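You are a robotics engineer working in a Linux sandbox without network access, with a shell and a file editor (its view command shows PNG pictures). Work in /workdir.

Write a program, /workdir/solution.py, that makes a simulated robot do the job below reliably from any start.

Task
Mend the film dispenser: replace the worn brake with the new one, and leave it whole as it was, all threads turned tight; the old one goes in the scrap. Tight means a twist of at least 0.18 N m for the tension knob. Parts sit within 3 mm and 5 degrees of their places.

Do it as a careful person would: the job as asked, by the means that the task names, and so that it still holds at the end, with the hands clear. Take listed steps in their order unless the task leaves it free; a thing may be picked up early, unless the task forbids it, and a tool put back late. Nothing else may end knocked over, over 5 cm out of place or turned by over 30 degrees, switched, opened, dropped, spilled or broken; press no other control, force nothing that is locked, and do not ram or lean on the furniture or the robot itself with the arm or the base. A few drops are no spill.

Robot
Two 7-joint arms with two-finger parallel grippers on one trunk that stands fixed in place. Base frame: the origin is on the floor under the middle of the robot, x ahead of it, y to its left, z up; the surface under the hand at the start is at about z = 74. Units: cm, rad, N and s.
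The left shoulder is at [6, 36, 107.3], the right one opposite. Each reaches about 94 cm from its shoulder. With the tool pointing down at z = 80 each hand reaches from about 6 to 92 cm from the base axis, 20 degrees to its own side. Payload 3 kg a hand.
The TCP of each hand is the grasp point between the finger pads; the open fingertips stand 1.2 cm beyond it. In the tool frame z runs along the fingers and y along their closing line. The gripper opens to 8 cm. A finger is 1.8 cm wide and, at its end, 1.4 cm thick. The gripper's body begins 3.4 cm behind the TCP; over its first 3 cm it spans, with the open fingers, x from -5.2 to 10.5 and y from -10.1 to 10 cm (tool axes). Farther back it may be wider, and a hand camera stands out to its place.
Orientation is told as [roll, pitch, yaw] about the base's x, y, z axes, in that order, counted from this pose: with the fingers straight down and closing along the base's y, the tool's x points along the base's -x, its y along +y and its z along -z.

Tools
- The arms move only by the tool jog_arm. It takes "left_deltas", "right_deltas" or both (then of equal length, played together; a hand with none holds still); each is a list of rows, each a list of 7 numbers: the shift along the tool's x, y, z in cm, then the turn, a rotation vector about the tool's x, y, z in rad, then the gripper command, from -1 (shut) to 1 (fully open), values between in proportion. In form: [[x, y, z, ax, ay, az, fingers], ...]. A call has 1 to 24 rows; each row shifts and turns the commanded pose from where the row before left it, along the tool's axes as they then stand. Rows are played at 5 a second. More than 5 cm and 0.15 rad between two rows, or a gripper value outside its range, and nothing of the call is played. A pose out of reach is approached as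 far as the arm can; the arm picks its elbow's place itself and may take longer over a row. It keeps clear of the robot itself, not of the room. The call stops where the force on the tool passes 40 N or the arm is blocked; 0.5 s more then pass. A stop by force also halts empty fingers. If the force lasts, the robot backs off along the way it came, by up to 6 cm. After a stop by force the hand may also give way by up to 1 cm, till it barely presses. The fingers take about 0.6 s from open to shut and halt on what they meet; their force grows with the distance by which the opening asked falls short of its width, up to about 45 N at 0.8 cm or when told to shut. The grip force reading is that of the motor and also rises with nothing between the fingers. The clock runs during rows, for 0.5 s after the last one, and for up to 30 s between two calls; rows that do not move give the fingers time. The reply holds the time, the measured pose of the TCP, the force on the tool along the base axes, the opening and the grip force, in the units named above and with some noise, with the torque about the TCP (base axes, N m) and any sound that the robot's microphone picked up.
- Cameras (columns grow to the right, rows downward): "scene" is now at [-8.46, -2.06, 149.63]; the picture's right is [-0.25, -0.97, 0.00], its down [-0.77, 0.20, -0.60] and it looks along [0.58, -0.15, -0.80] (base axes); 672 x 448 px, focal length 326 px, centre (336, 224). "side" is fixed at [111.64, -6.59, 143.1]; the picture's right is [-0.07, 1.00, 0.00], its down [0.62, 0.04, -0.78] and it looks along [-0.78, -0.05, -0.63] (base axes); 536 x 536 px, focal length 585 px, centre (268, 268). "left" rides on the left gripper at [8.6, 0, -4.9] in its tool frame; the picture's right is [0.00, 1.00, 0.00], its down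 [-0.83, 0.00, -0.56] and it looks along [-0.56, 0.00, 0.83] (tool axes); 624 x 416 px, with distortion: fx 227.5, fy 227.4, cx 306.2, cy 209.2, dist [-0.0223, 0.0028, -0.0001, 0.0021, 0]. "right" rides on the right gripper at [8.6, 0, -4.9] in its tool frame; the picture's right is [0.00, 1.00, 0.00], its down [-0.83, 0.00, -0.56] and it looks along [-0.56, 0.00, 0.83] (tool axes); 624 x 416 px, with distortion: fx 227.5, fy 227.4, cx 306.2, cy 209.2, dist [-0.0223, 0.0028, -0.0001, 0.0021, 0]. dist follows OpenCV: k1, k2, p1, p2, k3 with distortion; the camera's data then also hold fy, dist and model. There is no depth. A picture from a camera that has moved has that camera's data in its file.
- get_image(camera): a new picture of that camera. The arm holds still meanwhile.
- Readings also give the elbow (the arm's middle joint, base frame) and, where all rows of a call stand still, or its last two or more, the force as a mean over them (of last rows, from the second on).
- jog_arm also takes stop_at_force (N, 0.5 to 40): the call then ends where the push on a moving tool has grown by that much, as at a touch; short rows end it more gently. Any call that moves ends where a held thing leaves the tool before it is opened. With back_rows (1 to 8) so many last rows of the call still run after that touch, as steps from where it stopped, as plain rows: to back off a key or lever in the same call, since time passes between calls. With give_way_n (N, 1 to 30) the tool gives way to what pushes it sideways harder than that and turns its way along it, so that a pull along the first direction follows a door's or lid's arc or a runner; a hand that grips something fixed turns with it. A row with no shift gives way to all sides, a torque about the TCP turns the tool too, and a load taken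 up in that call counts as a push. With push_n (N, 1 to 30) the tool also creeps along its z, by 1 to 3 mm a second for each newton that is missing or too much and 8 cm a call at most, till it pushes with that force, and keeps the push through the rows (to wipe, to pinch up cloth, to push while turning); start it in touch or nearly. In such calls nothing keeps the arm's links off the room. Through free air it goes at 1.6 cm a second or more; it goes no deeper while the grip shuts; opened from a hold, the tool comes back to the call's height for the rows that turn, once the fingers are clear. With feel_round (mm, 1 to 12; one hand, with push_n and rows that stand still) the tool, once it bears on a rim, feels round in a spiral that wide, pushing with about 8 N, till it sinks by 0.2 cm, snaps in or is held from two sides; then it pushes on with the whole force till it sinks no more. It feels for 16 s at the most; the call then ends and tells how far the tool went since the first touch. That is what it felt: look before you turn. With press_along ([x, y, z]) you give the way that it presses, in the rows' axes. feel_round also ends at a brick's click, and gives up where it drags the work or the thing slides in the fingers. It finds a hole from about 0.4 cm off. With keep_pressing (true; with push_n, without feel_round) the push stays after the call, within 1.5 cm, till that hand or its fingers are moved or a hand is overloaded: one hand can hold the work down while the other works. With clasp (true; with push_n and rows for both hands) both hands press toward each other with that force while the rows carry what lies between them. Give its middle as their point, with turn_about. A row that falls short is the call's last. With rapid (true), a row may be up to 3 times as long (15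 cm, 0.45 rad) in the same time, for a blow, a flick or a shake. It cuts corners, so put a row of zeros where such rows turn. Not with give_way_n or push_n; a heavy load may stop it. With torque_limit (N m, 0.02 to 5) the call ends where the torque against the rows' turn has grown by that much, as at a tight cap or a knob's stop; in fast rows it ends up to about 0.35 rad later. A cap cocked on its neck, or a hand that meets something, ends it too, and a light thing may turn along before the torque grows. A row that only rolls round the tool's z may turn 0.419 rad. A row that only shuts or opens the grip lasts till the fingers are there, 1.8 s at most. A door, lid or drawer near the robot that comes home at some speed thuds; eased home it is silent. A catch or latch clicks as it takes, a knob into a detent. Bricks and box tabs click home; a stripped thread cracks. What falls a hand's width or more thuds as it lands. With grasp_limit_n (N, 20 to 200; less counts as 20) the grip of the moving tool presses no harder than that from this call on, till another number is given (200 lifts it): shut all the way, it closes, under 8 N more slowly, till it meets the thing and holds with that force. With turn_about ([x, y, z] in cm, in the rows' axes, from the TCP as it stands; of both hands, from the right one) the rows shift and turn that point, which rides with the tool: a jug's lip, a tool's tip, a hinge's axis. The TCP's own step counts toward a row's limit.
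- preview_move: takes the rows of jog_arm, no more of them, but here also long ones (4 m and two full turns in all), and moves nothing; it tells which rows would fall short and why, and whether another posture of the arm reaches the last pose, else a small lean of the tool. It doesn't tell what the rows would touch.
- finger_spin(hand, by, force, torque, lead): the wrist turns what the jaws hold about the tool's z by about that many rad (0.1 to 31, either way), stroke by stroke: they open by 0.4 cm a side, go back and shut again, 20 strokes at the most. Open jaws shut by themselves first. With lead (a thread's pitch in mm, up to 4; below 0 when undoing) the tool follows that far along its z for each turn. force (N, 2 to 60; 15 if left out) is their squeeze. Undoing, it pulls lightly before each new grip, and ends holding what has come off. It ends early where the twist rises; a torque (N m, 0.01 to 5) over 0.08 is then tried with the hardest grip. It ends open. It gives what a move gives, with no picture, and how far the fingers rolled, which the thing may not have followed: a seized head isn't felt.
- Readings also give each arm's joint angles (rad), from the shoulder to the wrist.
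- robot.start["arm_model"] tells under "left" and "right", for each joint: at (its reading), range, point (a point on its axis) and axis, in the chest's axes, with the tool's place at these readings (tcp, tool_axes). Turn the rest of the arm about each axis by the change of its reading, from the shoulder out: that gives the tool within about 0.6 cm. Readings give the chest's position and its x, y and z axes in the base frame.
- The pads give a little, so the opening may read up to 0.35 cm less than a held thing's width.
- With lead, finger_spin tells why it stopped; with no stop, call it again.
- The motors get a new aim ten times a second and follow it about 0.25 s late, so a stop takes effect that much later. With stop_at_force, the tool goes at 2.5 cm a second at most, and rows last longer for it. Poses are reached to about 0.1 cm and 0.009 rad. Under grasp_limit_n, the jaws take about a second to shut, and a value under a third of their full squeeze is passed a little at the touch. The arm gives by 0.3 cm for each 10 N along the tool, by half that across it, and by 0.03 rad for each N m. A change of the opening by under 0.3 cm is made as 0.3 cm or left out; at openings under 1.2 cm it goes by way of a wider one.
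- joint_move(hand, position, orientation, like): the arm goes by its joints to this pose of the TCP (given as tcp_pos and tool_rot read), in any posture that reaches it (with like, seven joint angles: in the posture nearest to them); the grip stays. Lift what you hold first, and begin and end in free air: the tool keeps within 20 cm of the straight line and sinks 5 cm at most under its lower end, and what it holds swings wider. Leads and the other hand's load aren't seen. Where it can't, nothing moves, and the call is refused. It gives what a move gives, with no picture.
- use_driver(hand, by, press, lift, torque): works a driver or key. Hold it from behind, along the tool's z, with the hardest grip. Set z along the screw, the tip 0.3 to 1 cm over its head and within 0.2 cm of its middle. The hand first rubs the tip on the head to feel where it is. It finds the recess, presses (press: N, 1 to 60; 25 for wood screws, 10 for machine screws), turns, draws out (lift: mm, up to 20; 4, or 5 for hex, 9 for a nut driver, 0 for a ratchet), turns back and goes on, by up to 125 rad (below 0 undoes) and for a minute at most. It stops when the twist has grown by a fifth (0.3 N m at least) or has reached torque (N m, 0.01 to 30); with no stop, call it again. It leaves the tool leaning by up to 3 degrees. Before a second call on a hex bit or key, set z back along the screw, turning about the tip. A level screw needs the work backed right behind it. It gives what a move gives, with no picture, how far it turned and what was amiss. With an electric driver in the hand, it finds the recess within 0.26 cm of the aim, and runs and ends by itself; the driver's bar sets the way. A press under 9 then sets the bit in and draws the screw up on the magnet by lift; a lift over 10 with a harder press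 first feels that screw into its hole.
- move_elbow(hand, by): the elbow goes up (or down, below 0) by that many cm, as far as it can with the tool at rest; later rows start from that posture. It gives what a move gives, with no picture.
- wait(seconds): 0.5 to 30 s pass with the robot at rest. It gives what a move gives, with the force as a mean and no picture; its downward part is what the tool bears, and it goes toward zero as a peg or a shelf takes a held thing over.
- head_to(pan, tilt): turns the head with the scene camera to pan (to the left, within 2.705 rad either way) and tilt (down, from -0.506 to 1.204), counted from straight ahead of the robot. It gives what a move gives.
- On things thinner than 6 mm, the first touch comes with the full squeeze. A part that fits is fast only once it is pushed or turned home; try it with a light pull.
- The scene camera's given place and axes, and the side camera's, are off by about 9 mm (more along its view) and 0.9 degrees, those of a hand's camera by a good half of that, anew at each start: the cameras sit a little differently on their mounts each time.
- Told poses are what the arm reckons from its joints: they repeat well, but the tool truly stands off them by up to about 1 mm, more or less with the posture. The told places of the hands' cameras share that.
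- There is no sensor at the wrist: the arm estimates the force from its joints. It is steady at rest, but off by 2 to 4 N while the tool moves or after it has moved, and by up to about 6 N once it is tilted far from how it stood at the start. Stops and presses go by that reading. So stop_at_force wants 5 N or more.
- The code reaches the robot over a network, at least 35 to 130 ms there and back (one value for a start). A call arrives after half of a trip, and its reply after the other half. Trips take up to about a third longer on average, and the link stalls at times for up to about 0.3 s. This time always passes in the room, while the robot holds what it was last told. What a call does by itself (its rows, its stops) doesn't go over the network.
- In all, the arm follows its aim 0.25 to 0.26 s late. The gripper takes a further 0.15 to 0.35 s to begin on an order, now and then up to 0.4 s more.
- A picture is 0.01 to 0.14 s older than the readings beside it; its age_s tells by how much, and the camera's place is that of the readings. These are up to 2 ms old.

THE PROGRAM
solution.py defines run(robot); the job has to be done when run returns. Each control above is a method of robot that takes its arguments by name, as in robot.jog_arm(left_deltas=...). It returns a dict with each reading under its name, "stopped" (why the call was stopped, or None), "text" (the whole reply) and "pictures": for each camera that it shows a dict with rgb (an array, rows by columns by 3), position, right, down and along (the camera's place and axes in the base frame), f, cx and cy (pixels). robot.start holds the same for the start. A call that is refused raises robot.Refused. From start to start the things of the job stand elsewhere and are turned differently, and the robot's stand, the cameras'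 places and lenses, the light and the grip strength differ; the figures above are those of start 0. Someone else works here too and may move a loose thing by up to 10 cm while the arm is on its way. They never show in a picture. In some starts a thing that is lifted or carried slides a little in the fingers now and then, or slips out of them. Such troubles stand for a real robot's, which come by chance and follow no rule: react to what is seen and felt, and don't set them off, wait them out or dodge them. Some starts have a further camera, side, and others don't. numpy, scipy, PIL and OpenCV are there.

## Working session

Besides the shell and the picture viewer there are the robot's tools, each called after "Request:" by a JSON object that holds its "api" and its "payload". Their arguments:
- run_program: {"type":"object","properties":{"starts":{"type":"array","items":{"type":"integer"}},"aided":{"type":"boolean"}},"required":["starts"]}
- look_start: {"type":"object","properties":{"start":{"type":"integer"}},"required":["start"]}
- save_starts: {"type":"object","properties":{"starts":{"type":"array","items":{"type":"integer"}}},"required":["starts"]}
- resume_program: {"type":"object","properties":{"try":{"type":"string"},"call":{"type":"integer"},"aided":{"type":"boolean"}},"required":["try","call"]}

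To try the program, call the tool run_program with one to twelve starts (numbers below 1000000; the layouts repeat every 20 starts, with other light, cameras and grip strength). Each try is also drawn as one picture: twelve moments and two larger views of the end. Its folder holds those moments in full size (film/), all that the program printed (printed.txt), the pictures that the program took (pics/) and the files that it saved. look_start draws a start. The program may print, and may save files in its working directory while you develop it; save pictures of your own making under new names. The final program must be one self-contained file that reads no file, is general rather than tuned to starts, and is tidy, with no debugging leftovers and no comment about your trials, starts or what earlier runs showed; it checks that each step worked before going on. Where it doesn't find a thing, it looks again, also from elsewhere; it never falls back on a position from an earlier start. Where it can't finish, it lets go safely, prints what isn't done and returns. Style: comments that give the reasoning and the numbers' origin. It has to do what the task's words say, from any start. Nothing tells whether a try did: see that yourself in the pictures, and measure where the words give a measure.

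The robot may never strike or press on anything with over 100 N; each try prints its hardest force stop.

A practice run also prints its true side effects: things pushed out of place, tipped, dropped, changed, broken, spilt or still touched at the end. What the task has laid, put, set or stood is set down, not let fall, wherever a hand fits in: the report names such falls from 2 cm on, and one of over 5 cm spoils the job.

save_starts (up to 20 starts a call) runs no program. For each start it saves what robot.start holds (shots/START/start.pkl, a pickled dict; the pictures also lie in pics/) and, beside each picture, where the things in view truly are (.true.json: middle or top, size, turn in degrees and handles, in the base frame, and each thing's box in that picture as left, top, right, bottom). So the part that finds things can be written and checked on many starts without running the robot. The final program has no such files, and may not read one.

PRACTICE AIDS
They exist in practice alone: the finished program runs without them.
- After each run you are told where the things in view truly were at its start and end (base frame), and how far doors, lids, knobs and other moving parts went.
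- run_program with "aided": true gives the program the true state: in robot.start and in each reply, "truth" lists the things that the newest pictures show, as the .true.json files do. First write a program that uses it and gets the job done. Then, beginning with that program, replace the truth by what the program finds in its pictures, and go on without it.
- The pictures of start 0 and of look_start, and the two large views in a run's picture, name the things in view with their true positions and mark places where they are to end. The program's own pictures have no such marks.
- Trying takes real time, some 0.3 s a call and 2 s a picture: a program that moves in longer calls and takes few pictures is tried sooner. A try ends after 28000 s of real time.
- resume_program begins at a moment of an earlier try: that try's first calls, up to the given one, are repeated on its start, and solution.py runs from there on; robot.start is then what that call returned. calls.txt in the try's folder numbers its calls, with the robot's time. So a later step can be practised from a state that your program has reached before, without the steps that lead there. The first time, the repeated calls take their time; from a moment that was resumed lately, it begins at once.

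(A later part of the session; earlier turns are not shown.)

View /workdir/v/scene0.png

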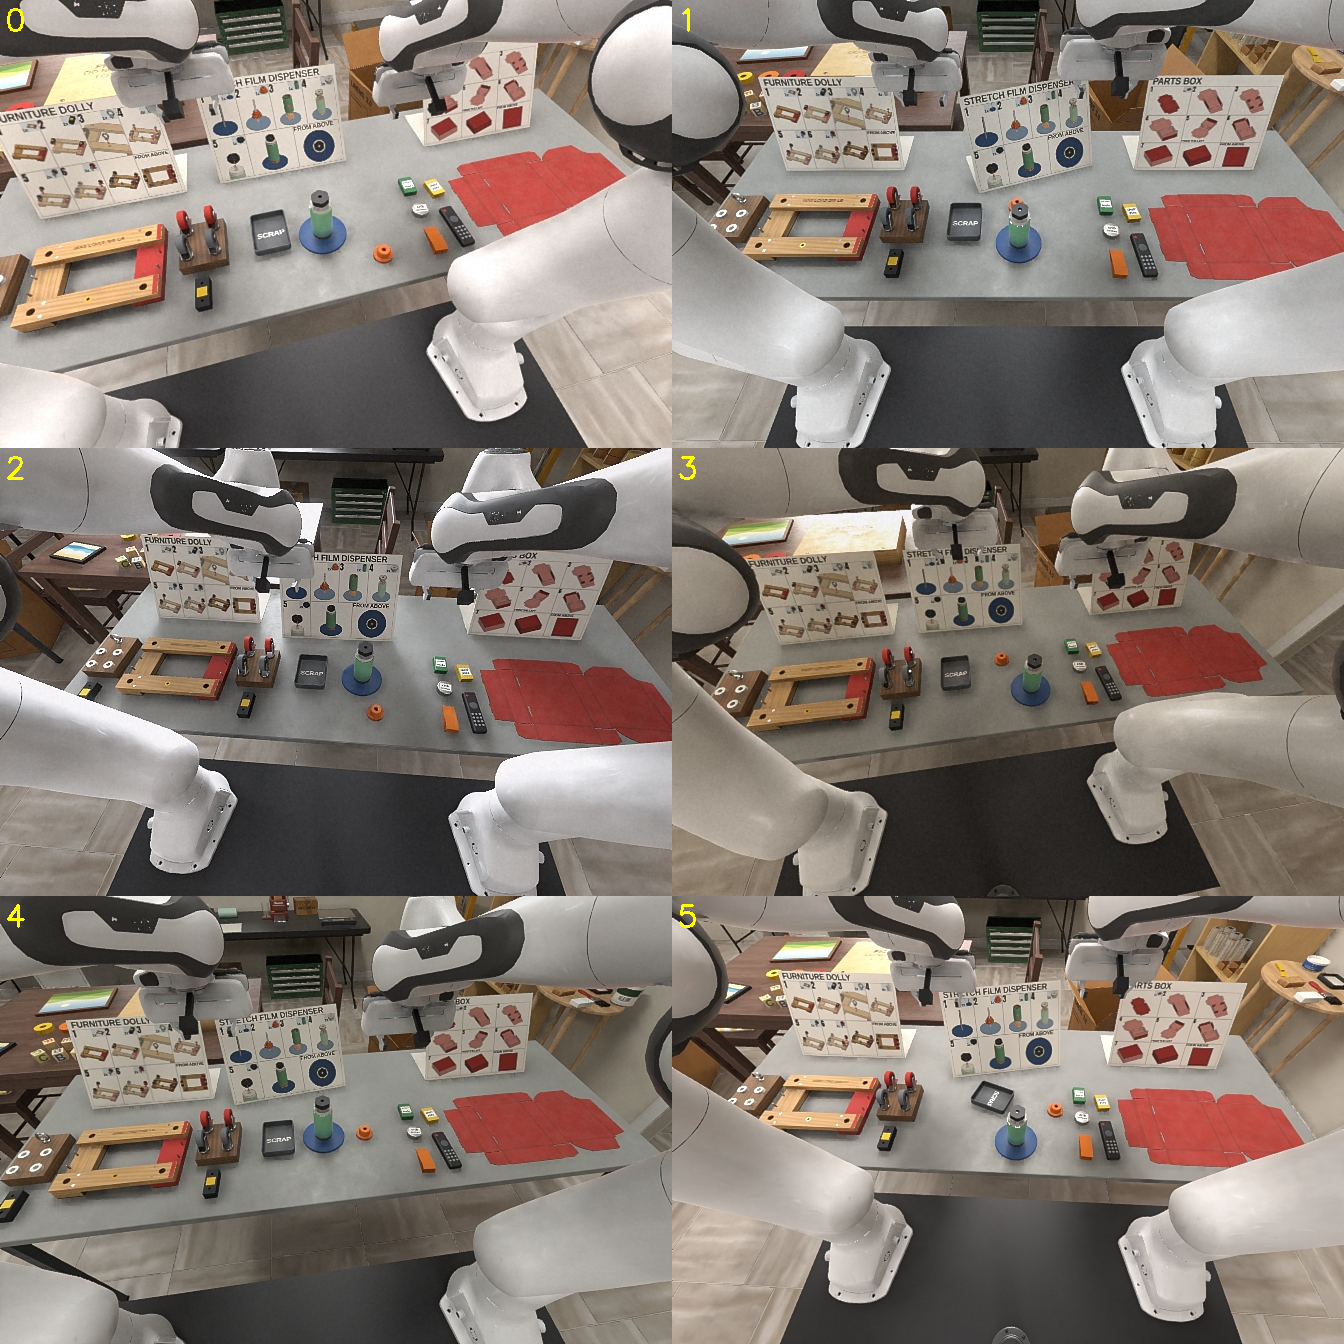

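View /workdir/v/scene1.png

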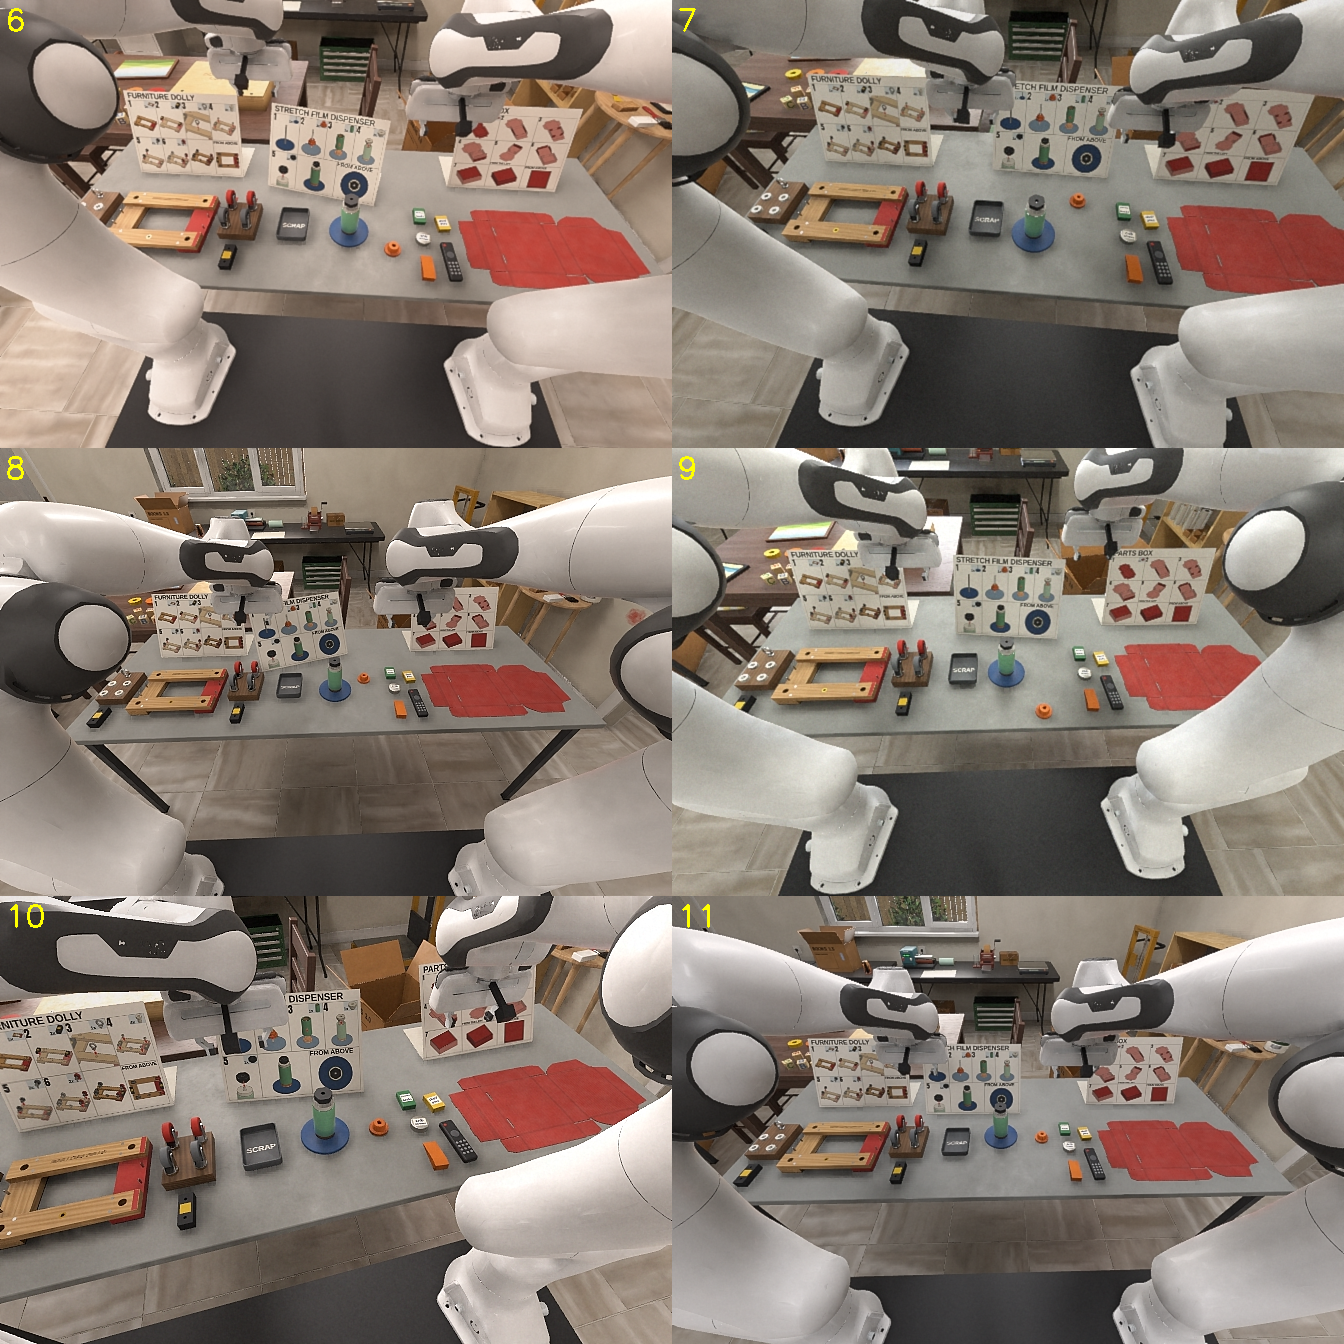

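View /workdir/v/scene2.png

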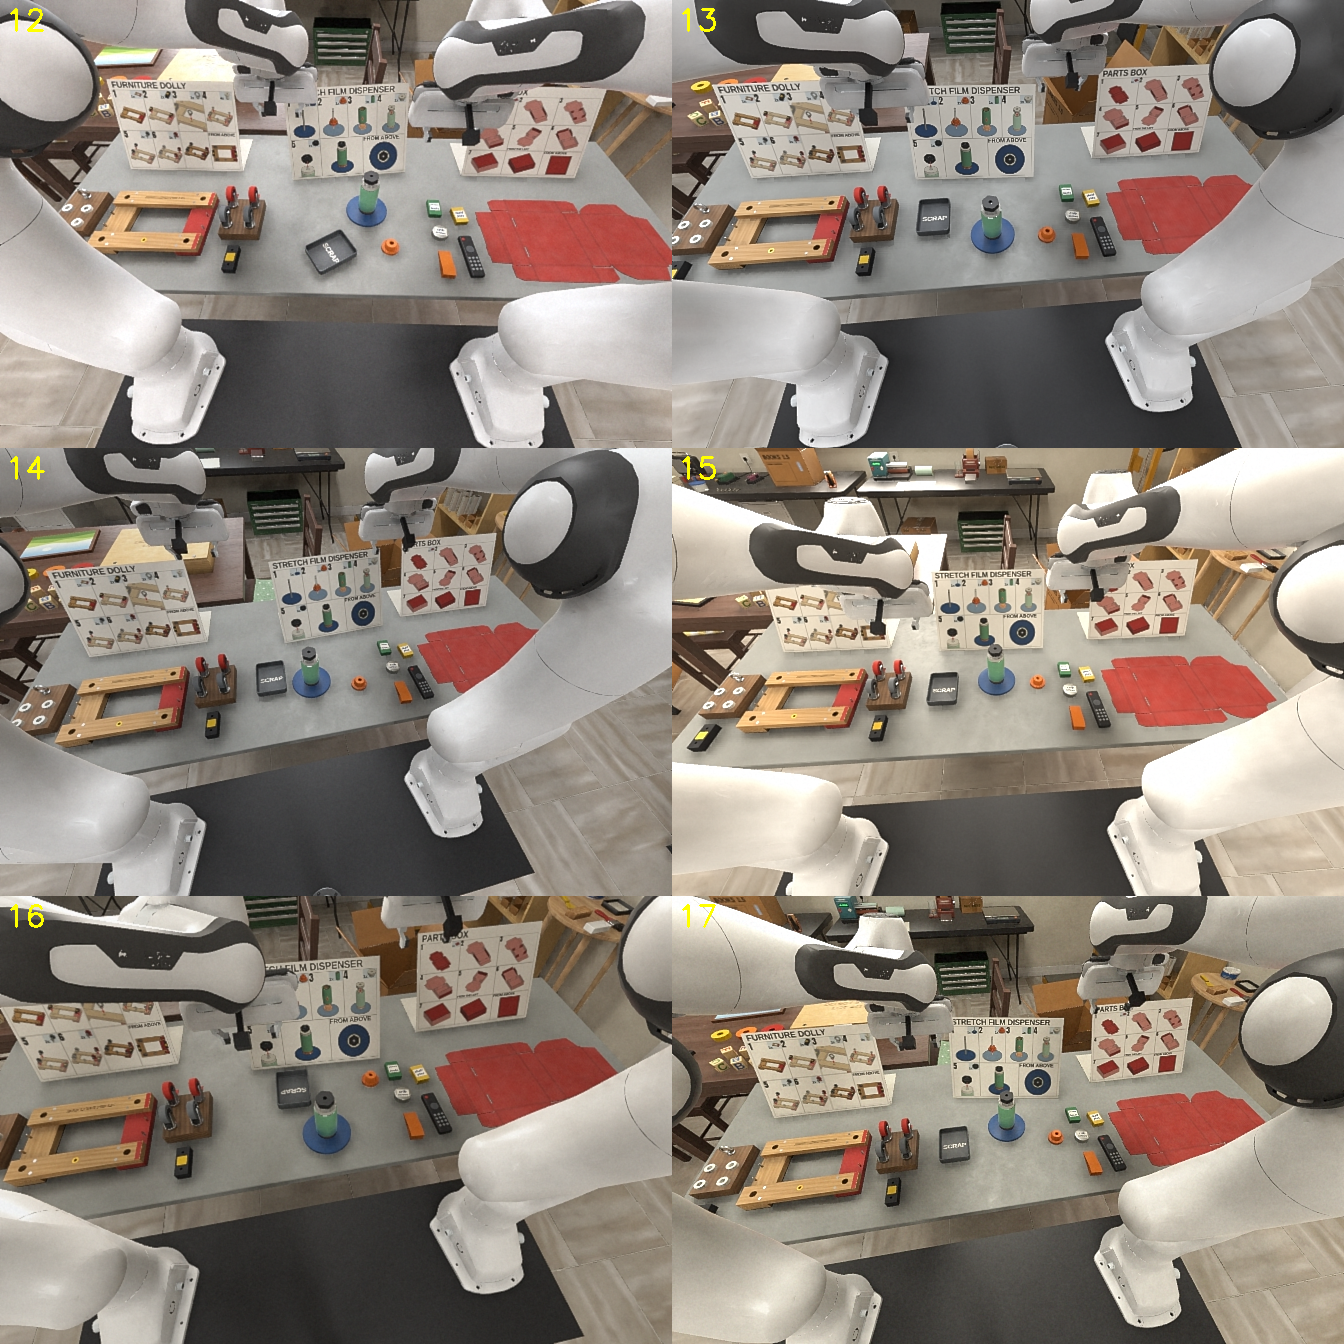

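```bash
cd /workdir; python3 -c "
import pickle,json,glob
for i in range(20):
    d=pickle.load(open(f'shots/{i}/start.pkl','rb'))
    T={}
    for f in glob.glob(f'shots/{i}/pics/*.true.json'):
        for t in json.load(open(f))['things']: T[t['name']]=t
    print(i,list(d['pictures']),d['left_tcp_pos'],d['right_tcp_pos'],d['head pan, tilt'],d['chest position'])
    s=''
    for n,t in T.items():
        if any(k in n for k in ['brake','film','hub','knob','scrap','roll']) and 'caster' not in n:
            s+=f\"   {n[:12]} {t.get('centre',t.get('top'))[:2]} {t['size']} {t.get('yaw')} {t.get('foot_top_z','')};\"
    print(s)
    print('      others:',[n for n in T if not any(k in n for k in ['brake','film','hub','knob','scrap','roll'])])
"
```

```text
0 ['scene', 'right', 'left', 'side'] [53.27, 11.87, 112.53] [51.12, -36.3, 105.65] [-0.253, 0.922] [0.0, 0.0, 107.29]
   film dispens [44.2, -11.5] [13.6, 13.6, 15.3] -90.0 [74.0, 89.3];   new brake [33.1, -25.8] [5.4, 5.4, 3.2] -121.0 [74.0, 77.2];   narrow film  [44.2, -11.5] [5.8, 5.8, 10.0] -90.0 [76.8, 86.8];   top hub [44.2, -11.5] [5.4, 5.4, 3.2] -90.0 [84.8, 88.0];   tension knob [44.2, -11.5] [4.4, 4.4, 2.4] -90.0 [88.0, 90.4];   worn brake [44.2, -11.5] [5.4, 5.4, 3.2] -90.0 [75.6, 78.8];   scrap [48.0, 2.8] [9.0, 12.0] 90.0 ;
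      others: ['hook pack', 'caster wheel', 'screw tin', 'pin pack', 'plain caster']
1 ['scene', 'right', 'left', 'side'] [61.76, 20.43, 107.38] [53.53, -20.75, 114.55] [0.009, 0.942] [-0.0, 0.01, 107.28]
   film dispens [40.8, -3.6] [13.6, 13.6, 15.3] -93.0 [74.0, 89.3];   new brake [54.4, -3.3] [5.4, 5.4, 3.2] -11.0 [74.0, 77.2];   narrow film  [40.8, -3.6] [5.8, 5.8, 10.0] -93.0 [76.8, 86.8];   top hub [40.8, -3.6] [5.4, 5.4, 3.2] -93.0 [84.8, 88.0];   tension knob [40.8, -3.6] [4.4, 4.4, 2.4] -93.0 [88.0, 90.4];   worn brake [40.8, -3.6] [5.4, 5.4, 3.2] -93.0 [75.6, 78.8];   scrap [48.0, 12.8] [9.0, 12.0] 90.0 ;   scrap tray [48.0, 12.8] [10.0, 13.0, 2.8] -90.0 [74.0, 76.8];
      others: ['caster wheel', 'plain caster', 'caster block']
2 ['scene', 'right', 'left', 'side'] [50.88, 19.95, 107.31] [49.19, -22.48, 107.98] [0.063, 0.934] [-0.0, -0.02, 107.29]
   film dispens [46.9, -4.3] [13.6, 13.6, 15.3] -90.0 [74.0, 89.3];   new brake [34.1, -8.8] [5.4, 5.4, 3.2] 133.0 [74.0, 77.2];   narrow film  [46.9, -4.3] [5.8, 5.8, 10.0] -90.0 [76.8, 86.8];   top hub [46.9, -4.3] [5.4, 5.4, 3.2] -90.0 [84.8, 88.0];   tension knob [46.9, -4.3] [4.4, 4.4, 2.4] -90.0 [88.0, 90.4];   worn brake [46.9, -4.3] [5.4, 5.4, 3.2] -90.0 [75.6, 78.8];   scrap [48.0, 12.8] [9.0, 12.0] 90.0 ;   scrap tray [48.0, 12.8] [10.0, 13.0, 2.8] -90.0 [74.0, 76.8];
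      others: ['caster wheel', 'plain caster']
3 ['scene', 'right', 'left', 'side'] [57.52, 1.02, 112.29] [44.36, -31.08, 111.04] [-0.152, 0.946] [-0.02, 0.0, 107.31]
   film dispens [38.2, -17.1] [13.6, 13.6, 15.3] -104.0 [74.0, 89.3];   new brake [51.9, -9.1] [5.4, 5.4, 3.2] -16.0 [74.0, 77.2];   narrow film  [38.2, -17.1] [5.8, 5.8, 10.0] -104.0 [76.8, 86.8];   top hub [38.2, -17.1] [5.4, 5.4, 3.2] -104.0 [84.8, 88.0];   tension knob [38.2, -17.1] [4.4, 4.4, 2.4] -104.0 [88.0, 90.4];   worn brake [38.2, -17.1] [5.4, 5.4, 3.2] -104.0 [75.6, 78.8];   scrap [48.0, 7.8] [9.0, 12.0] 90.0 ;   scrap tray [48.0, 7.8] [10.0, 13.0, 2.8] -90.0 [74.0, 76.8];
      others: ['screw tin', 'dispenser leaflet', 'caster wheel', 'hook pack', 'doorstop', 'pin pack', 'remote']
4 ['scene', 'right', 'left', 'side'] [54.37, 17.21, 115.87] [52.36, -25.85, 110.98] [-0.136, 0.815] [-0.0, 0.0, 107.29]
   film dispens [57.4, -6.8] [13.6, 13.6, 15.3] -100.0 [74.0, 89.3];   new brake [56.7, -20.2] [5.4, 5.4, 3.2] 128.0 [74.0, 77.2];   narrow film  [57.4, -6.8] [5.8, 5.8, 10.0] -100.0 [76.8, 86.8];   top hub [57.4, -6.8] [5.4, 5.4, 3.2] -100.0 [84.8, 88.0];   tension knob [57.4, -6.8] [4.4, 4.4, 2.4] -100.0 [88.0, 90.4];   worn brake [57.4, -6.8] [5.4, 5.4, 3.2] -100.0 [75.6, 78.8];   scrap [58.0, 7.8] [9.0, 12.0] 90.0 ;
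      others: ['caster wheel', 'screw tin', 'plain caster', 'doorstop', 'hook pack']
5 ['scene', 'right', 'left', 'side'] [56.49, 22.1, 108.46] [55.62, -19.24, 112.58] [0.051, 0.974] [0.0, 0.01, 107.3]
   film dispens [34.9, 0.5] [13.6, 13.6, 15.3] -90.0 [74.0, 89.3];   new brake [47.7, -12.7] [5.4, 5.4, 3.2] -134.0 [74.0, 77.2];   narrow film  [34.9, 0.5] [5.8, 5.8, 10.0] -90.0 [76.8, 86.8];   top hub [34.9, 0.5] [5.4, 5.4, 3.2] -90.0 [84.8, 88.0];   tension knob [34.9, 0.5] [4.4, 4.4, 2.4] -90.0 [88.0, 90.4];   worn brake [34.9, 0.5] [5.4, 5.4, 3.2] -90.0 [75.6, 78.8];   scrap [52.0, 9.3] [9.0, 12.0] -22.0 ;   scrap tray [52.0, 9.3] [10.0, 13.0, 2.8] 158.0 [74.0, 76.8];
      others: ['caster wheel', 'dispenser leaflet', 'plain caster', 'hook pack']
6 ['scene', 'right', 'left', 'side'] [61.67, 25.46, 114.54] [49.39, -22.26, 112.91] [0.065, 0.916] [0.02, -0.0, 107.3]
   film dispens [46.9, -1.4] [13.6, 13.6, 15.3] -93.0 [74.0, 89.3];   new brake [40.0, -16.0] [5.4, 5.4, 3.2] 94.0 [74.0, 77.2];   narrow film  [46.9, -1.4] [5.8, 5.8, 10.0] -93.0 [76.8, 86.8];   top hub [46.9, -1.4] [5.4, 5.4, 3.2] -93.0 [84.8, 88.0];   tension knob [46.9, -1.4] [4.4, 4.4, 2.4] -93.0 [88.0, 90.4];   worn brake [46.9, -1.4] [5.4, 5.4, 3.2] -93.0 [75.6, 78.8];   scrap [48.0, 17.8] [9.0, 12.0] 90.0 ;
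      others: ['caster wheel', 'dispenser leaflet', 'screw tin', 'hook pack', 'pin pack']
7 ['scene', 'right', 'left', 'side'] [54.4, 14.69, 107.57] [51.84, -27.0, 105.84] [0.08, 0.937] [-0.0, -0.01, 107.31]
   film dispens [43.7, -2.4] [13.6, 13.6, 15.3] -83.0 [74.0, 89.3];   new brake [58.0, -16.8] [5.4, 5.4, 3.2] -14.0 [74.0, 77.2];   narrow film  [43.7, -2.4] [5.8, 5.8, 10.0] -83.0 [76.8, 86.8];   top hub [43.7, -2.4] [5.4, 5.4, 3.2] -83.0 [84.8, 88.0];   tension knob [43.7, -2.4] [4.4, 4.4, 2.4] -83.0 [88.0, 90.4];   worn brake [43.7, -2.4] [5.4, 5.4, 3.2] -83.0 [75.6, 78.8];   scrap [48.0, 12.8] [9.0, 12.0] 90.0 ;   scrap tray [48.0, 12.8] [10.0, 13.0, 2.8] -90.0 [74.0, 76.8];
      others: ['caster wheel', 'hook pack', 'screw tin', 'pin pack', 'plain caster']
8 ['scene', 'right', 'left', 'side'] [64.76, 23.93, 111.29] [54.89, -21.77, 115.55] [-0.016, 0.723] [0.01, -0.01, 107.3]
   film dispens [70.5, -1.5] [13.6, 13.6, 15.3] -91.0 [74.0, 89.3];   new brake [76.3, -14.2] [5.4, 5.4, 3.2] 179.0 [74.0, 77.2];   narrow film  [70.5, -1.5] [5.8, 5.8, 10.0] -91.0 [76.8, 86.8];   top hub [70.5, -1.5] [5.4, 5.4, 3.2] -91.0 [84.8, 88.0];   tension knob [70.5, -1.5] [4.4, 4.4, 2.4] -91.0 [88.0, 90.4];   worn brake [70.5, -1.5] [5.4, 5.4, 3.2] -91.0 [75.6, 78.8];   scrap [73.0, 17.8] [9.0, 12.0] 90.0 ;   scrap tray [73.0, 17.8] [10.0, 13.0, 2.8] -90.0 [74.0, 76.8];
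      others: ['caster wheel', 'plain caster', 'caster block']
9 ['scene', 'right', 'left', 'side'] [59.31, 24.65, 109.0] [63.86, -28.18, 112.4] [-0.038, 0.897] [0.01, -0.0, 107.3]
   film dispens [51.5, -2.9] [13.6, 13.6, 15.3] -111.0 [74.0, 89.3];   new brake [34.6, -14.7] [5.4, 5.4, 3.2] -10.0 [74.0, 77.2];   narrow film  [51.5, -2.9] [5.8, 5.8, 10.0] -111.0 [76.8, 86.8];   top hub [51.5, -2.9] [5.4, 5.4, 3.2] -111.0 [84.8, 88.0];   tension knob [51.5, -2.9] [4.4, 4.4, 2.4] -111.0 [88.0, 90.4];   worn brake [51.5, -2.9] [5.4, 5.4, 3.2] -111.0 [75.6, 78.8];   scrap [53.0, 12.8] [9.0, 12.0] 90.0 ;
      others: ['caster wheel', 'plain caster', 'caster block']
10 ['scene', 'right', 'left', 'side'] [48.54, 1.72, 111.31] [50.1, -47.79, 107.6] [-0.23, 0.84] [0.01, 0.01, 107.3]
   film dispens [53.2, -15.0] [13.6, 13.6, 15.3] -125.0 [74.0, 89.3];   new brake [51.4, -30.1] [5.4, 5.4, 3.2] -149.0 [74.0, 77.2];   narrow film  [53.2, -15.0] [5.8, 5.8, 10.0] -125.0 [76.8, 86.8];   top hub [53.2, -15.0] [5.4, 5.4, 3.2] -125.0 [84.8, 88.0];   tension knob [53.2, -15.0] [4.4, 4.4, 2.4] -125.0 [88.0, 90.4];   worn brake [53.2, -15.0] [5.4, 5.4, 3.2] -125.0 [75.6, 78.8];   scrap [53.0, 2.8] [9.0, 12.0] 90.0 ;
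      others: ['screw tin', 'pin pack', 'caster wheel', 'remote', 'hook pack', 'red parts box inner wall', 'doorstop', 'red parts box wall top']
11 ['scene', 'right', 'left', 'side'] [63.39, 25.66, 107.55] [56.22, -20.9, 110.9] [-0.017, 0.761] [-0.01, 0.01, 107.29]
   film dispens [66.4, 0.2] [13.6, 13.6, 15.3] -95.0 [74.0, 89.3];   new brake [64.9, -16.3] [5.4, 5.4, 3.2] -147.0 [74.0, 77.2];   narrow film  [66.4, 0.2] [5.8, 5.8, 10.0] -95.0 [76.8, 86.8];   top hub [66.4, 0.2] [5.4, 5.4, 3.2] -95.0 [84.8, 88.0];   tension knob [66.4, 0.2] [4.4, 4.4, 2.4] -95.0 [88.0, 90.4];   worn brake [66.4, 0.2] [5.4, 5.4, 3.2] -95.0 [75.6, 78.8];   scrap [63.0, 17.8] [9.0, 12.0] 90.0 ;
      others: ['caster wheel', 'plain caster', 'caster block']
12 ['scene', 'right', 'left', 'side'] [61.22, 16.46, 105.5] [47.75, -24.13, 108.53] [0.017, 0.925] [-0.01, -0.01, 107.3]
   film dispens [53.6, -8.9] [13.6, 13.6, 15.3] -91.0 [74.0, 89.3];   new brake [39.1, -15.5] [5.4, 5.4, 3.2] 120.0 [74.0, 77.2];   narrow film  [53.6, -8.9] [5.8, 5.8, 10.0] -91.0 [76.8, 86.8];   top hub [53.6, -8.9] [5.4, 5.4, 3.2] -91.0 [84.8, 88.0];   tension knob [53.6, -8.9] [4.4, 4.4, 2.4] -91.0 [88.0, 90.4];   worn brake [53.6, -8.9] [5.4, 5.4, 3.2] -91.0 [75.6, 78.8];   scrap [36.8, 2.5] [9.0, 12.0] 32.0 ;
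      others: ['caster wheel', 'plain caster', 'screw tin', 'dispenser leaflet']
13 ['scene', 'right', 'left', 'side'] [49.01, 20.88, 111.14] [62.55, -20.57, 108.82] [-0.079, 0.956] [-0.0, 0.01, 107.31]
   film dispens [40.3, -0.5] [13.6, 13.6, 15.3] -77.0 [74.0, 89.3];   new brake [38.4, -17.1] [5.4, 5.4, 3.2] 18.0 [74.0, 77.2];   narrow film  [40.3, -0.5] [5.8, 5.8, 10.0] -77.0 [76.8, 86.8];   top hub [40.3, -0.5] [5.4, 5.4, 3.2] -77.0 [84.8, 88.0];   tension knob [40.3, -0.5] [4.4, 4.4, 2.4] -77.0 [88.0, 90.4];   worn brake [40.3, -0.5] [5.4, 5.4, 3.2] -77.0 [75.6, 78.8];   scrap [48.0, 17.8] [9.0, 12.0] 90.0 ;   scrap tray [48.0, 17.8] [10.0, 13.0, 2.8] -90.0 [74.0, 76.8];
      others: ['caster wheel', 'plain caster', 'hook pack']
14 ['scene', 'right', 'left', 'side'] [66.17, 20.43, 112.28] [60.89, -34.1, 111.77] [-0.208, 0.92] [-0.01, 0.0, 107.28]
   film dispens [44.4, -6.0] [13.6, 13.6, 15.3] -90.0 [74.0, 89.3];   new brake [40.1, -22.4] [5.4, 5.4, 3.2] 31.0 [74.0, 77.2];   narrow film  [44.4, -6.0] [5.8, 5.8, 10.0] -90.0 [76.8, 86.8];   top hub [44.4, -6.0] [5.4, 5.4, 3.2] -90.0 [84.8, 88.0];   tension knob [44.4, -6.0] [4.4, 4.4, 2.4] -90.0 [88.0, 90.4];   worn brake [44.4, -6.0] [5.4, 5.4, 3.2] -90.0 [75.6, 78.8];   scrap [48.0, 7.8] [9.0, 12.0] 90.0 ;
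      others: ['caster wheel', 'dispenser leaflet', 'hook pack', 'pin pack']
15 ['scene', 'right', 'left', 'side'] [49.5, 23.95, 106.34] [55.79, -25.22, 108.62] [-0.073, 0.845] [0.02, 0.01, 107.29]
   film dispens [56.3, -1.0] [13.6, 13.6, 15.3] -58.0 [74.0, 89.3];   new brake [54.2, -15.7] [5.4, 5.4, 3.2] -59.0 [74.0, 77.2];   narrow film  [56.3, -1.0] [5.8, 5.8, 10.0] -58.0 [76.8, 86.8];   top hub [56.3, -1.0] [5.4, 5.4, 3.2] -58.0 [84.8, 88.0];   tension knob [56.3, -1.0] [4.4, 4.4, 2.4] -58.0 [88.0, 90.4];   worn brake [56.3, -1.0] [5.4, 5.4, 3.2] -58.0 [75.6, 78.8];   scrap [53.0, 17.8] [9.0, 12.0] 90.0 ;   scrap tray [53.0, 17.8] [10.0, 13.0, 2.8] -90.0 [74.0, 76.8];
      others: ['caster wheel', 'plain caster']
16 ['scene', 'right', 'left', 'side'] [40.6, 6.49, 108.22] [54.64, -32.49, 115.72] [-0.19, 0.972] [0.01, 0.0, 107.31]
   film dispens [36.1, -6.9] [13.6, 13.6, 15.3] -77.0 [74.0, 89.3];   new brake [52.5, -23.6] [5.4, 5.4, 3.2] -11.0 [74.0, 77.2];   narrow film  [36.1, -6.9] [5.8, 5.8, 10.0] -77.0 [76.8, 86.8];   top hub [36.1, -6.9] [5.4, 5.4, 3.2] -77.0 [84.8, 88.0];   tension knob [36.1, -6.9] [4.4, 4.4, 2.4] -77.0 [88.0, 90.4];   worn brake [36.1, -6.9] [5.4, 5.4, 3.2] -77.0 [75.6, 78.8];   scrap [52.8, 0.6] [9.0, 12.0] -92.0 ;   scrap tray [52.8, 0.6] [10.0, 13.0, 2.8] 88.0 [74.0, 76.8];
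      others: ['caster wheel', 'plain caster', 'hook pack']
17 ['scene', 'right', 'left', 'side'] [57.85, 12.12, 109.05] [55.93, -39.63, 116.13] [-0.154, 0.866] [-0.01, 0.01, 107.29]
   film dispens [53.6, -11.2] [13.6, 13.6, 15.3] -96.0 [74.0, 89.3];   new brake [45.6, -27.4] [5.4, 5.4, 3.2] -111.0 [74.0, 77.2];   narrow film  [53.6, -11.2] [5.8, 5.8, 10.0] -96.0 [76.8, 86.8];   top hub [53.6, -11.2] [5.4, 5.4, 3.2] -96.0 [84.8, 88.0];   tension knob [53.6, -11.2] [4.4, 4.4, 2.4] -96.0 [88.0, 90.4];   worn brake [53.6, -11.2] [5.4, 5.4, 3.2] -96.0 [75.6, 78.8];   scrap [48.0, 7.8] [9.0, 12.0] 90.0 ;   scrap tray [48.0, 7.8] [10.0, 13.0, 2.8] -90.0 [74.0, 76.8];
      others: ['caster wheel', 'plain caster', 'caster block']
18 ['scene', 'right', 'left', 'side'] [58.76, 12.72, 106.77] [55.39, -37.18, 107.97] [-0.176, 0.911] [-0.0, 0.0, 107.31]
   film dispens [47.2, -11.8] [13.6, 13.6, 15.3] -95.0 [74.0, 89.3];   new brake [34.5, -17.3] [5.4, 5.4, 3.2] 177.0 [74.0, 77.2];   narrow film  [47.2, -11.8] [5.8, 5.8, 10.0] -95.0 [76.8, 86.8];   top hub [47.2, -11.8] [5.4, 5.4, 3.2] -95.0 [84.8, 88.0];   tension knob [47.2, -11.8] [4.4, 4.4, 2.4] -95.0 [88.0, 90.4];   worn brake [47.2, -11.8] [5.4, 5.4, 3.2] -95.0 [75.6, 78.8];   scrap [48.0, 7.8] [9.0, 12.0] 90.0 ;
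      others: ['caster wheel', 'hook pack', 'plain caster', 'pin pack']
19 ['scene', 'right', 'left', 'side'] [51.44, 2.73, 114.8] [44.11, -34.43, 109.6] [-0.168, 0.963] [-0.01, 0.0, 107.3]
   film dispens [37.9, -12.9] [13.6, 13.6, 15.3] -103.0 [74.0, 89.3];   new brake [39.7, -31.1] [5.4, 5.4, 3.2] -146.0 [74.0, 77.2];   narrow film  [37.9, -12.9] [5.8, 5.8, 10.0] -103.0 [76.8, 86.8];   top hub [37.9, -12.9] [5.4, 5.4, 3.2] -103.0 [84.8, 88.0];   tension knob [37.9, -12.9] [4.4, 4.4, 2.4] -103.0 [88.0, 90.4];   worn brake [37.9, -12.9] [5.4, 5.4, 3.2] -103.0 [75.6, 78.8];   scrap [48.0, 2.8] [9.0, 12.0] 90.0 ;
      others: ['screw tin', 'caster wheel', 'hook pack', 'doorstop', 'pin pack', 'remote']
```

```bash
cd /workdir; cat > lib0.py <<'EOF'
import numpy as np, cv2, pickle
from scipy.spatial.transform import Rotation as Rot
R0=np.diag([-1.,1.,-1.])
def rot(r=0,p=0,y=0): return Rot.from_euler('xyz',[r,p,y]).as_matrix()@R0
class Bot:
    def __init__(s,robot):
        s.r=robot; s.last=robot.start; s.grip={h:(1. if robot.start[h+'_gripper_width']>7.5 else -1.) for h in('left','right')}
        s.truth={}; s.note(robot.start); s.n=0
    def note(s,o):
        s.last={**s.last,**o}
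        for t in (o.get('truth') or []):
            if isinstance(t,dict): s.truth[t['name']]=t
        return o
    def pos(s,h): return np.array(s.last[h+'_tcp_pos'],float)
    def R(s,h): return rot(*s.last[h+'_tool_rot'])
    def rows(s,h,p,R=None,step=4.,grip=None,ang=.14):
        p0,Ra=s.pos(h),s.R(h); R=Ra if R is None else R
        if grip is not None: s.grip[h]=grip
        rv=Rot.from_matrix(Ra.T@R).as_rotvec(); d=np.array(p,float)-p0
        n=int(max(1,np.ceil(np.linalg.norm(d)/step),np.ceil(np.linalg.norm(rv)/ang)))
        out=[]
        for i in range(n):
            Ri=Ra@Rot.from_rotvec(rv*i/n).as_matrix()
            out.append([*map(float,Ri.T@d/n),*map(float,rv/n),s.grip[h]])
        return out
    def go(s,h,p,R=None,step=4.,grip=None,**kw):
        rows=s.rows(h,p,R,step,grip)
        for i in range(0,len(rows),24):
            o=s.jog(h,rows[i:i+24],**kw)
            if o['stopped']: break
        return o
    def jog(s,h,rows,**kw):
        o=s.note(s.r.jog_arm(**{h+'_deltas':rows},**kw)); s.show(h,o,'jog'); return o
    def show(s,h,o,w):
        print(w,h,o['clock'],o[h+'_tcp_pos'],o[h+'_tool_rot'],'F',o[h+'_force'],'T',o[h+'_wrist_torque'],'w',o[h+'_gripper_width'],o[h+'_grasp_force'],o['stopped'],list(o.get('pictures',{})))
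        ex=[l for l in o['text'].split('\n') if not l.startswith(('left_','right_','clock','chest','head'))]
        if ex: print('    ',ex)
    def width(s,h,w,n=1,**kw):
        s.grip[h]=float(np.clip(w/4-1,-1,1)); return s.jog(h,[[0]*6+[s.grip[h]]]*n,**kw)
    def call(s,name,h,**kw):
        o=s.note(getattr(s.r,name)(**kw)); s.show(h,o,name); return o
    def pic(s,c,tag=''):
        o=s.note(s.r.get_image(camera=c)); p=o['pictures'][c]
        pickle.dump({'pic':p,'truth':o.get('truth'),'last':{k:v for k,v in s.last.items() if k!='pictures'}},open(f'p{s.n:02d}_{tag}.pkl','wb')); s.n+=1
        return p
    def tr(s,*names):
        for n in names:
            t=s.truth.get(n); print('   TRUE',n,t and (t.get('centre'),t.get('yaw'),t.get('tilt'),t.get('foot_top_z')))
EOF
cat > body.py <<'EOF'
def run(robot):
    b=Bot(robot); h='right'
    print(type(robot.start.get('truth')), str(robot.start.get('truth'))[:600])
    print([a for a in dir(robot) if not a.startswith('_')])
    D=np.array([44.2,-11.5])
    b.go('left',[45,30,112])
    b.go(h,[55,-30,112])
    b.go(h,[66,-10,102],rot(0,-0.45,0)); b.pic(h,'leaf')
    b.go(h,[50,-11.5,100],rot(0,0,0)); b.pic(h,'a')
    b.go(h,[52.8,-11.5,95],rot(0,0,0)); b.pic(h,'top')
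    b.go(h,[44.2,-11.5,95],rot(0,0,0)); b.pic(h,'b')
    b.go(h,[44.2,-22,98],rot(0,0,1.57)); b.pic(h,'c')
    b.go(h,[44.2,-22,86],rot(0,0,1.57)); b.pic(h,'d')
    b.go(h,[44.2,-18,86],rot(0,-0.6,1.57)); b.pic(h,'e')
    b.go(h,[44.2,-26,98],rot(0,0,1.57))
    b.go(h,[37,-25.8,98],rot(0,0,0))
    b.go(h,[33.1,-27,82],rot(0,0,0)); b.pic(h,'brake')
    b.pic('side'); b.pic('scene')
    print(b.last['text'])
    print(b.truth)
EOF
cat lib0.py body.py > solution.py
```

```text
(no output)
```

Request:
{"api": "run_program", "payload": {"starts": [0], "aided": true}}

```text
start 0: the program ran to its end; ended at 24 s after 22 calls; force stops 0; side effects: none; picture: runs/002_start0/film.png
truly, at the start (base frame, cm): film dispenser stand middle [44.2, -11.5, 81.7], turned -90.0 degrees; new brake middle [33.1, -25.8, 75.6], turned -121.0 degrees; narrow film roll middle [44.2, -11.5, 81.8], turned -90.0 degrees; top hub middle [44.2, -11.5, 86.4], turned -90.0 degrees; tension knob middle [44.2, -11.5, 89.2], turned -90.0 degrees; worn brake middle [44.2, -11.5, 77.2], turned -90.0 degrees; scrap top [48.0, 2.8, 74.4], turned 90.0 degrees; hook pack middle [54.5, -41.5, 75.0], turned -92.0 degrees; caster wheel middle [53.4, 17.5, 81.7], turned to 0.0 degrees (shut 0.0, open 360.0); screw tin middle [44.5, -41.5, 75.0], turned -100.0 degrees; caster wheel middle [45.4, 17.5, 81.7], turned to -0.0 degrees (shut 0.0, open 360.0); pin pack middle [51.5, -49.2, 75.0], turned -84.0 degrees; caster wheel middle [53.4, 24.5, 81.7], turned to 0.0 degrees (shut 0.0, open 360.0); caster wheel middle [45.4, 24.5, 81.7], turned to -0.0 degrees (shut 0.0, open 360.0); brake caster middle [53.2, 17.5, 78.4], turned 0.0 degrees; plain caster middle [44.2, 17.5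, 78.4], turned 0.0 degrees
truly, at the end (base frame, cm): film dispenser stand middle [44.2, -11.5, 81.7], turned -90.0 degrees; new brake middle [33.8, -34.0, 75.6], turned -121.0 degrees; narrow film roll middle [44.2, -11.5, 81.8], turned -90.0 degrees; top hub middle [44.2, -11.5, 86.4], turned -90.0 degrees; tension knob middle [44.2, -11.5, 89.2], turned -90.0 degrees; worn brake middle [44.2, -11.5, 77.2], turned -90.0 degrees; scrap top [48.0, 2.8, 74.4], turned 90.0 degrees; doorstop middle [34.0, -41.5, 75.1], turned 175.0 degrees; screw tin middle [44.5, -41.5, 75.0], turned -100.0 degrees; remote middle [36.5, -49.2, 74.9], turned -87.0 degrees; hook pack middle [54.5, -41.5, 75.0], turned -92.0 degrees; pin pack middle [51.5, -49.2, 75.0], turned -84.0 degrees; caster wheel middle [45.4, 24.5, 81.7], turned to -0.0 degrees (shut 0.0, open 360.0); caster wheel middle [53.4, 24.5, 81.7], turned to 0.0 degrees (shut 0.0, open 360.0); caster wheel middle [45.4, 17.5, 81.7], turned to -0.0 degrees (shut 0.0, open 360.0); caster wheel middle [53.4, 17.5, 81.7], turned to 0.0 degrees (shut 0.0, open 360.0)
truly, parts that move: caster wheel turns from 0 (shut) to 360 (open) degrees: 0 at the start, 0 to 0 on the way, 0 at the end; caster wheel turns from 0 (shut) to 360 (open) degrees: -0 at the start, -0 to -0 on the way, -0 at the end; caster wheel turns from 0 (shut) to 360 (open) degrees: 0 at the start, 0 to 0 on the way, 0 at the end; caster wheel turns from 0 (shut) to 360 (open) degrees: -0 at the start, -0 to -0 on the way, -0 at the end
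89.3]}, 'new brake': {'name': 'new brake', 'centre': [33.8, -34.0, 75.6], 'size': [5.4, 5.4, 3.2], 'yaw': -121.0, 'tilt': 0, 'foot_top_z': [74.0, 77.2]}, 'narrow film roll': {'name': 'narrow film roll', 'centre': [44.2, -11.5, 81.8], 'size': [5.8, 5.8, 10.0], 'yaw': -90.0, 'tilt': 0, 'foot_top_z': [76.8, 86.8]}, 'top hub': {'name': 'top hub', 'centre': [44.2, -11.5, 86.4], 'size': [5.4, 5.4, 3.2], 'yaw': -90.0, 'tilt': 0, 'foot_top_z': [84.8, 88.0]}, 'tension knob': {'name': 'tension knob', 'centre': [44.2, -11.5, 89.2], 'size': [4.4, 4.4, 2.4], 'yaw': -90.0, 'tilt': 0, 'foot_top_z': [88.0, 90.4]}, 'worn brake': {'name': 'worn brake', 'centre': [44.2, -11.5, 77.2], 'size': [5.4, 5.4, 3.2], 'yaw': -90.0, 'tilt': 0, 'foot_top_z': [75.6, 78.8]}, 'scrap': {'name': 'scrap', 'top': [48.0, 2.8, 74.4], 'size': [9.0, 12.0], 'yaw': 90.0}, 'hook pack': {'name': 'hook pack', 'centre': [54.5, -41.5, 75.0], 'size': [4.2, 6.6, 2.1], 'yaw': -92.0, 'tilt': 0, 'foot_top_z': [74.0, 76.1]}, 'caster wheel': {'name': 'caster wheel', 'centre': [53.4, 17.5, 81.7], 'moves': 'turns', 'axis': [0.0, 1.0, 0.0], 'pivot': [53.4, 17.5, 81.7], 'now': 0.0, 'shut_open': [0.0, 360.0]}, 'screw tin': {'name': 'screw tin', 'centre': [44.5, -41.5, 75.0], 'size': [5.0, 5.0, 2.1], 'yaw': -100.0, 'tilt': 0, 'foot_top_z': [74.0, 76.1]}, 'pin pack': {'name': 'pin pack', 'centre': [51.5, -49.2, 75.0], 'size': [4.0, 6.0, 2.0], 'yaw': -84.0, 'tilt': 0, 'foot_top_z': [74.0, 76.0]}, 'brake caster': {'name': 'brake caster', 'centre': [53.2, 24.5, 78.4], 'size': [5.6, 3.2, 8.0], 'yaw': 0.0, 'tilt': 0, 'foot_top_z': [74.4, 82.4]}, 'plain caster': {'name': 'plain caster', 'centre': [44.2, 24.5, 78.4], 'size': [3.7, 3.2, 8.0], 'yaw': 0.0, 'tilt': 0, 'foot_top_z': [74.4, 82.4]}, 'caster block': {'name': 'caster block', 'centre':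 [48.0, 21.0, 75.7], 'size': [12.0, 14.0, 3.4], 'yaw': -90.0, 'tilt': 0, 'foot_top_z': [74.0, 77.4]}, 'dispenser leaflet': {'name': 'dispenser leaflet', 'centre': [81.5, -5.3, 87.3], 'size': [42.0, 19.3, 26.5], 'yaw': -90.0, 'tilt': 0, 'foot_top_z': [74.0, 100.5]}, 'scrap tray': {'name': 'scrap tray', 'centre': [48.0, 2.8, 75.4], 'size': [10.0, 13.0, 2.8], 'yaw': -90.0, 'tilt': 0, 'foot_top_z': [74.0, 76.8]}, 'doorstop': {'name': 'doorstop', 'centre': [34.0, -41.5, 75.1], 'size': [9.0, 3.6, 2.2], 'yaw': 175.0, 'tilt': 0, 'foot_top_z': [74.0, 76.2]}, 'remote': {'name': 'remote', 'centre': [36.5, -49.2, 74.9], 'size': [4.0, 14.0, 1.9], 'yaw': -87.0, 'tilt': 0, 'foot_top_z': [74.0, 75.9]}}
```

```bash
cd /workdir; ls runs/002_start0 runs/002_start0/*/; cut -c1-330 runs/002_start0/printed.txt | head -60; cat runs/002_start0/calls.txt | cut -c1-150
```

```text
runs/002_start0:
calls.txt
film
film.png
p00_leaf.pkl
p01_a.pkl
p02_top.pkl
p03_b.pkl
p04_c.pkl
p05_d.pkl
p06_e.pkl
p07_brake.pkl
p08_.pkl
p09_.pkl
pics
printed.txt
solution.py

runs/002_start0/film/:
00_0s.png
01_5s.png
02_5s.png
03_13s.png
04_13s.png
05_19s.png
06_19s.png
07_24s.png
08_24s.png
09_24s.png
10_24s.png
11_24s.png

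runs/002_start0/pics/:
000_left.json
000_left.png
000_right.json
000_right.png
000_scene.json
000_scene.png
000_side.json
000_side.png
005_right.json
005_right.png
007_right.json
007_right.png
009_right.json
009_right.png
011_right.json
011_right.png
014_right.json
014_right.png
016_right.json
016_right.png
018_right.json
018_right.png
024_right.json
024_right.png
025_side.json
025_side.png
026_scene.json
026_scene.png
<class 'list'> [{'name': 'film dispenser stand', 'centre': [44.2, -11.5, 81.7], 'size': [13.6, 13.6, 15.3], 'yaw': -90.0, 'tilt': 0, 'foot_top_z': [74.0, 89.3]}, {'name': 'new brake', 'centre': [33.1, -25.8, 75.6], 'size': [5.4, 5.4, 3.2], 'yaw': -121.0, 'tilt': 0, 'foot_top_z': [74.0, 77.2]}, {'name': 'narrow film roll', 'centr
['Refused', 'start']
jog left 1.6 [45.03, 30.0, 111.94] [-0.004, -0.002, 0.0] F [-0.6, 0.4, -0.4] T [-0.09, 0.03, 0.04] w 8.0 0.1 None []
     ["left joints allow a turn about the tool's z of: [4.712, -2.967]"]
jog right 2.8 [54.92, -30.01, 112.01] [-0.002, 0.002, 0.0] F [0.0, 0.4, -0.1] T [0.05, -0.01, 0.09] w 8.0 0.0 None []
     ["right joints allow a turn about the tool's z of: [1.92, -3.84]"]
jog right 5.5 [66.07, -10.01, 102.05] [0.001, -0.45, 0.003] F [1.7, 1.9, 0.5] T [-0.19, 0.42, -0.1] w 8.0 0.0 None []
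     ["right joints allow a turn about the tool's z of: [1.396, -4.712]"]
jog right 7.8 [50.0, -11.4, 100.03] [0.0, -0.003, -0.005] F [1.9, 0.7, 0.7] T [-0.17, 0.26, 0.08] w 8.0 0.1 None []
     ["right joints allow a turn about the tool's z of: [1.571, -4.014]"]
jog right 8.9 [52.74, -11.48, 94.97] [0.002, 0.005, 0.005] F [2.0, 0.3, 1.0] T [-0.03, 0.18, 0.14] w 8.0 0.1 None []
     ["right joints allow a turn about the tool's z of: [1.571, -4.189]"]
jog right 10.1 [44.2, -11.5, 94.89] [0.002, -0.007, -0.005] F [2.6, 0.8, 1.9] T [-0.21, 0.31, -0.03] w 8.0 0.1 None []
     ["right joints allow a turn about the tool's z of: [1.571, -4.189]"]
jog right 13.1 [44.29, -21.96, 98.02] [0.004, 0.004, 1.576] F [1.3, 0.9, 1.1] T [0.02, 0.22, 0.07] w 8.0 0.0 None []
     ["right joints allow a turn about the tool's z of: [4.014, -3.142]"]
jog right 14.6 [44.16, -21.95, 86.08] [-0.003, 0.0, 1.564] F [2.7, -1.0, 1.3] T [0.03, 0.32, 0.06] w 8.0 0.1 None []
     ["right joints allow a turn about the tool's z of: [3.142, -2.443]"]
jog right 16.2 [44.25, -18.02, 85.91] [0.0, -0.6, 1.571] F [2.6, 0.7, 1.1] T [-0.24, 0.25, 0.47] w 8.0 0.1 None []
     ["right joints allow a turn about the tool's z of: [4.363, -1.222]"]
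jog right 18.6 [44.24, -26.03, 98.06] [0.005, -0.005, 1.569] F [1.3, 0.2, 0.7] T [0.02, 0.15, 0.07] w 8.0 0.1 None []
     ["right joints allow a turn about the tool's z of: [4.189, -2.443]"]
jog right 21.5 [37.02, -25.8, 97.91] [0.001, -0.002, -0.002] F [2.7, 1.0, 1.8] T [-0.01, 0.16, -0.04] w 8.0 0.1 None []
     ["right joints allow a turn about the tool's z of: [2.618, -4.712]"]
jog right 24.1 [33.06, -27.17, 82.02] [-0.002, -0.005, 0.004] F [1.7, 1.4, 0.7] T [0.03, 0.16, 0.08] w 8.0 0.0 None []
     ["right joints allow a turn about the tool's z of: [2.618, -3.491]"]
taken
{'film dispenser stand': {'name': 'film dispenser stand', 'centre': [44.2, -11.5, 81.7], 'size': [13.6, 13.6, 15.3], 'yaw': -90.0, 'tilt': 0, 'foot_top_z': [74.0, 89.3]}, 'new brake': {'name': 'new brake', 'centre': [33.8, -34.0, 75.6], 'size': [5.4, 5.4, 3.2], 'yaw': -121.0, 'tilt': 0, 'foot_top_z': [74.0, 77.2]}, 'narrow film 
1 1.6 s jog_arm
2 2.8 s jog_arm
3 5.5 s jog_arm
4 5.5 s get_image
5 7.8 s jog_arm
6 7.9 s get_image
7 8.9 s jog_arm
8 8.9 s get_image
9 10.1 s jog_arm
10 10.2 s get_image
11 13.1 s jog_arm
12 13.2 s get_image
13 14.6 s jog_arm
14 14.6 s get_image
15 16.2 s jog_arm
16 16.2 s get_image
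17 18.6 s jog_arm
18 21.5 s jog_arm
19 24.1 s jog_arm
20 24.1 s get_image
21 24.2 s get_image
22 24.3 s get_image
```

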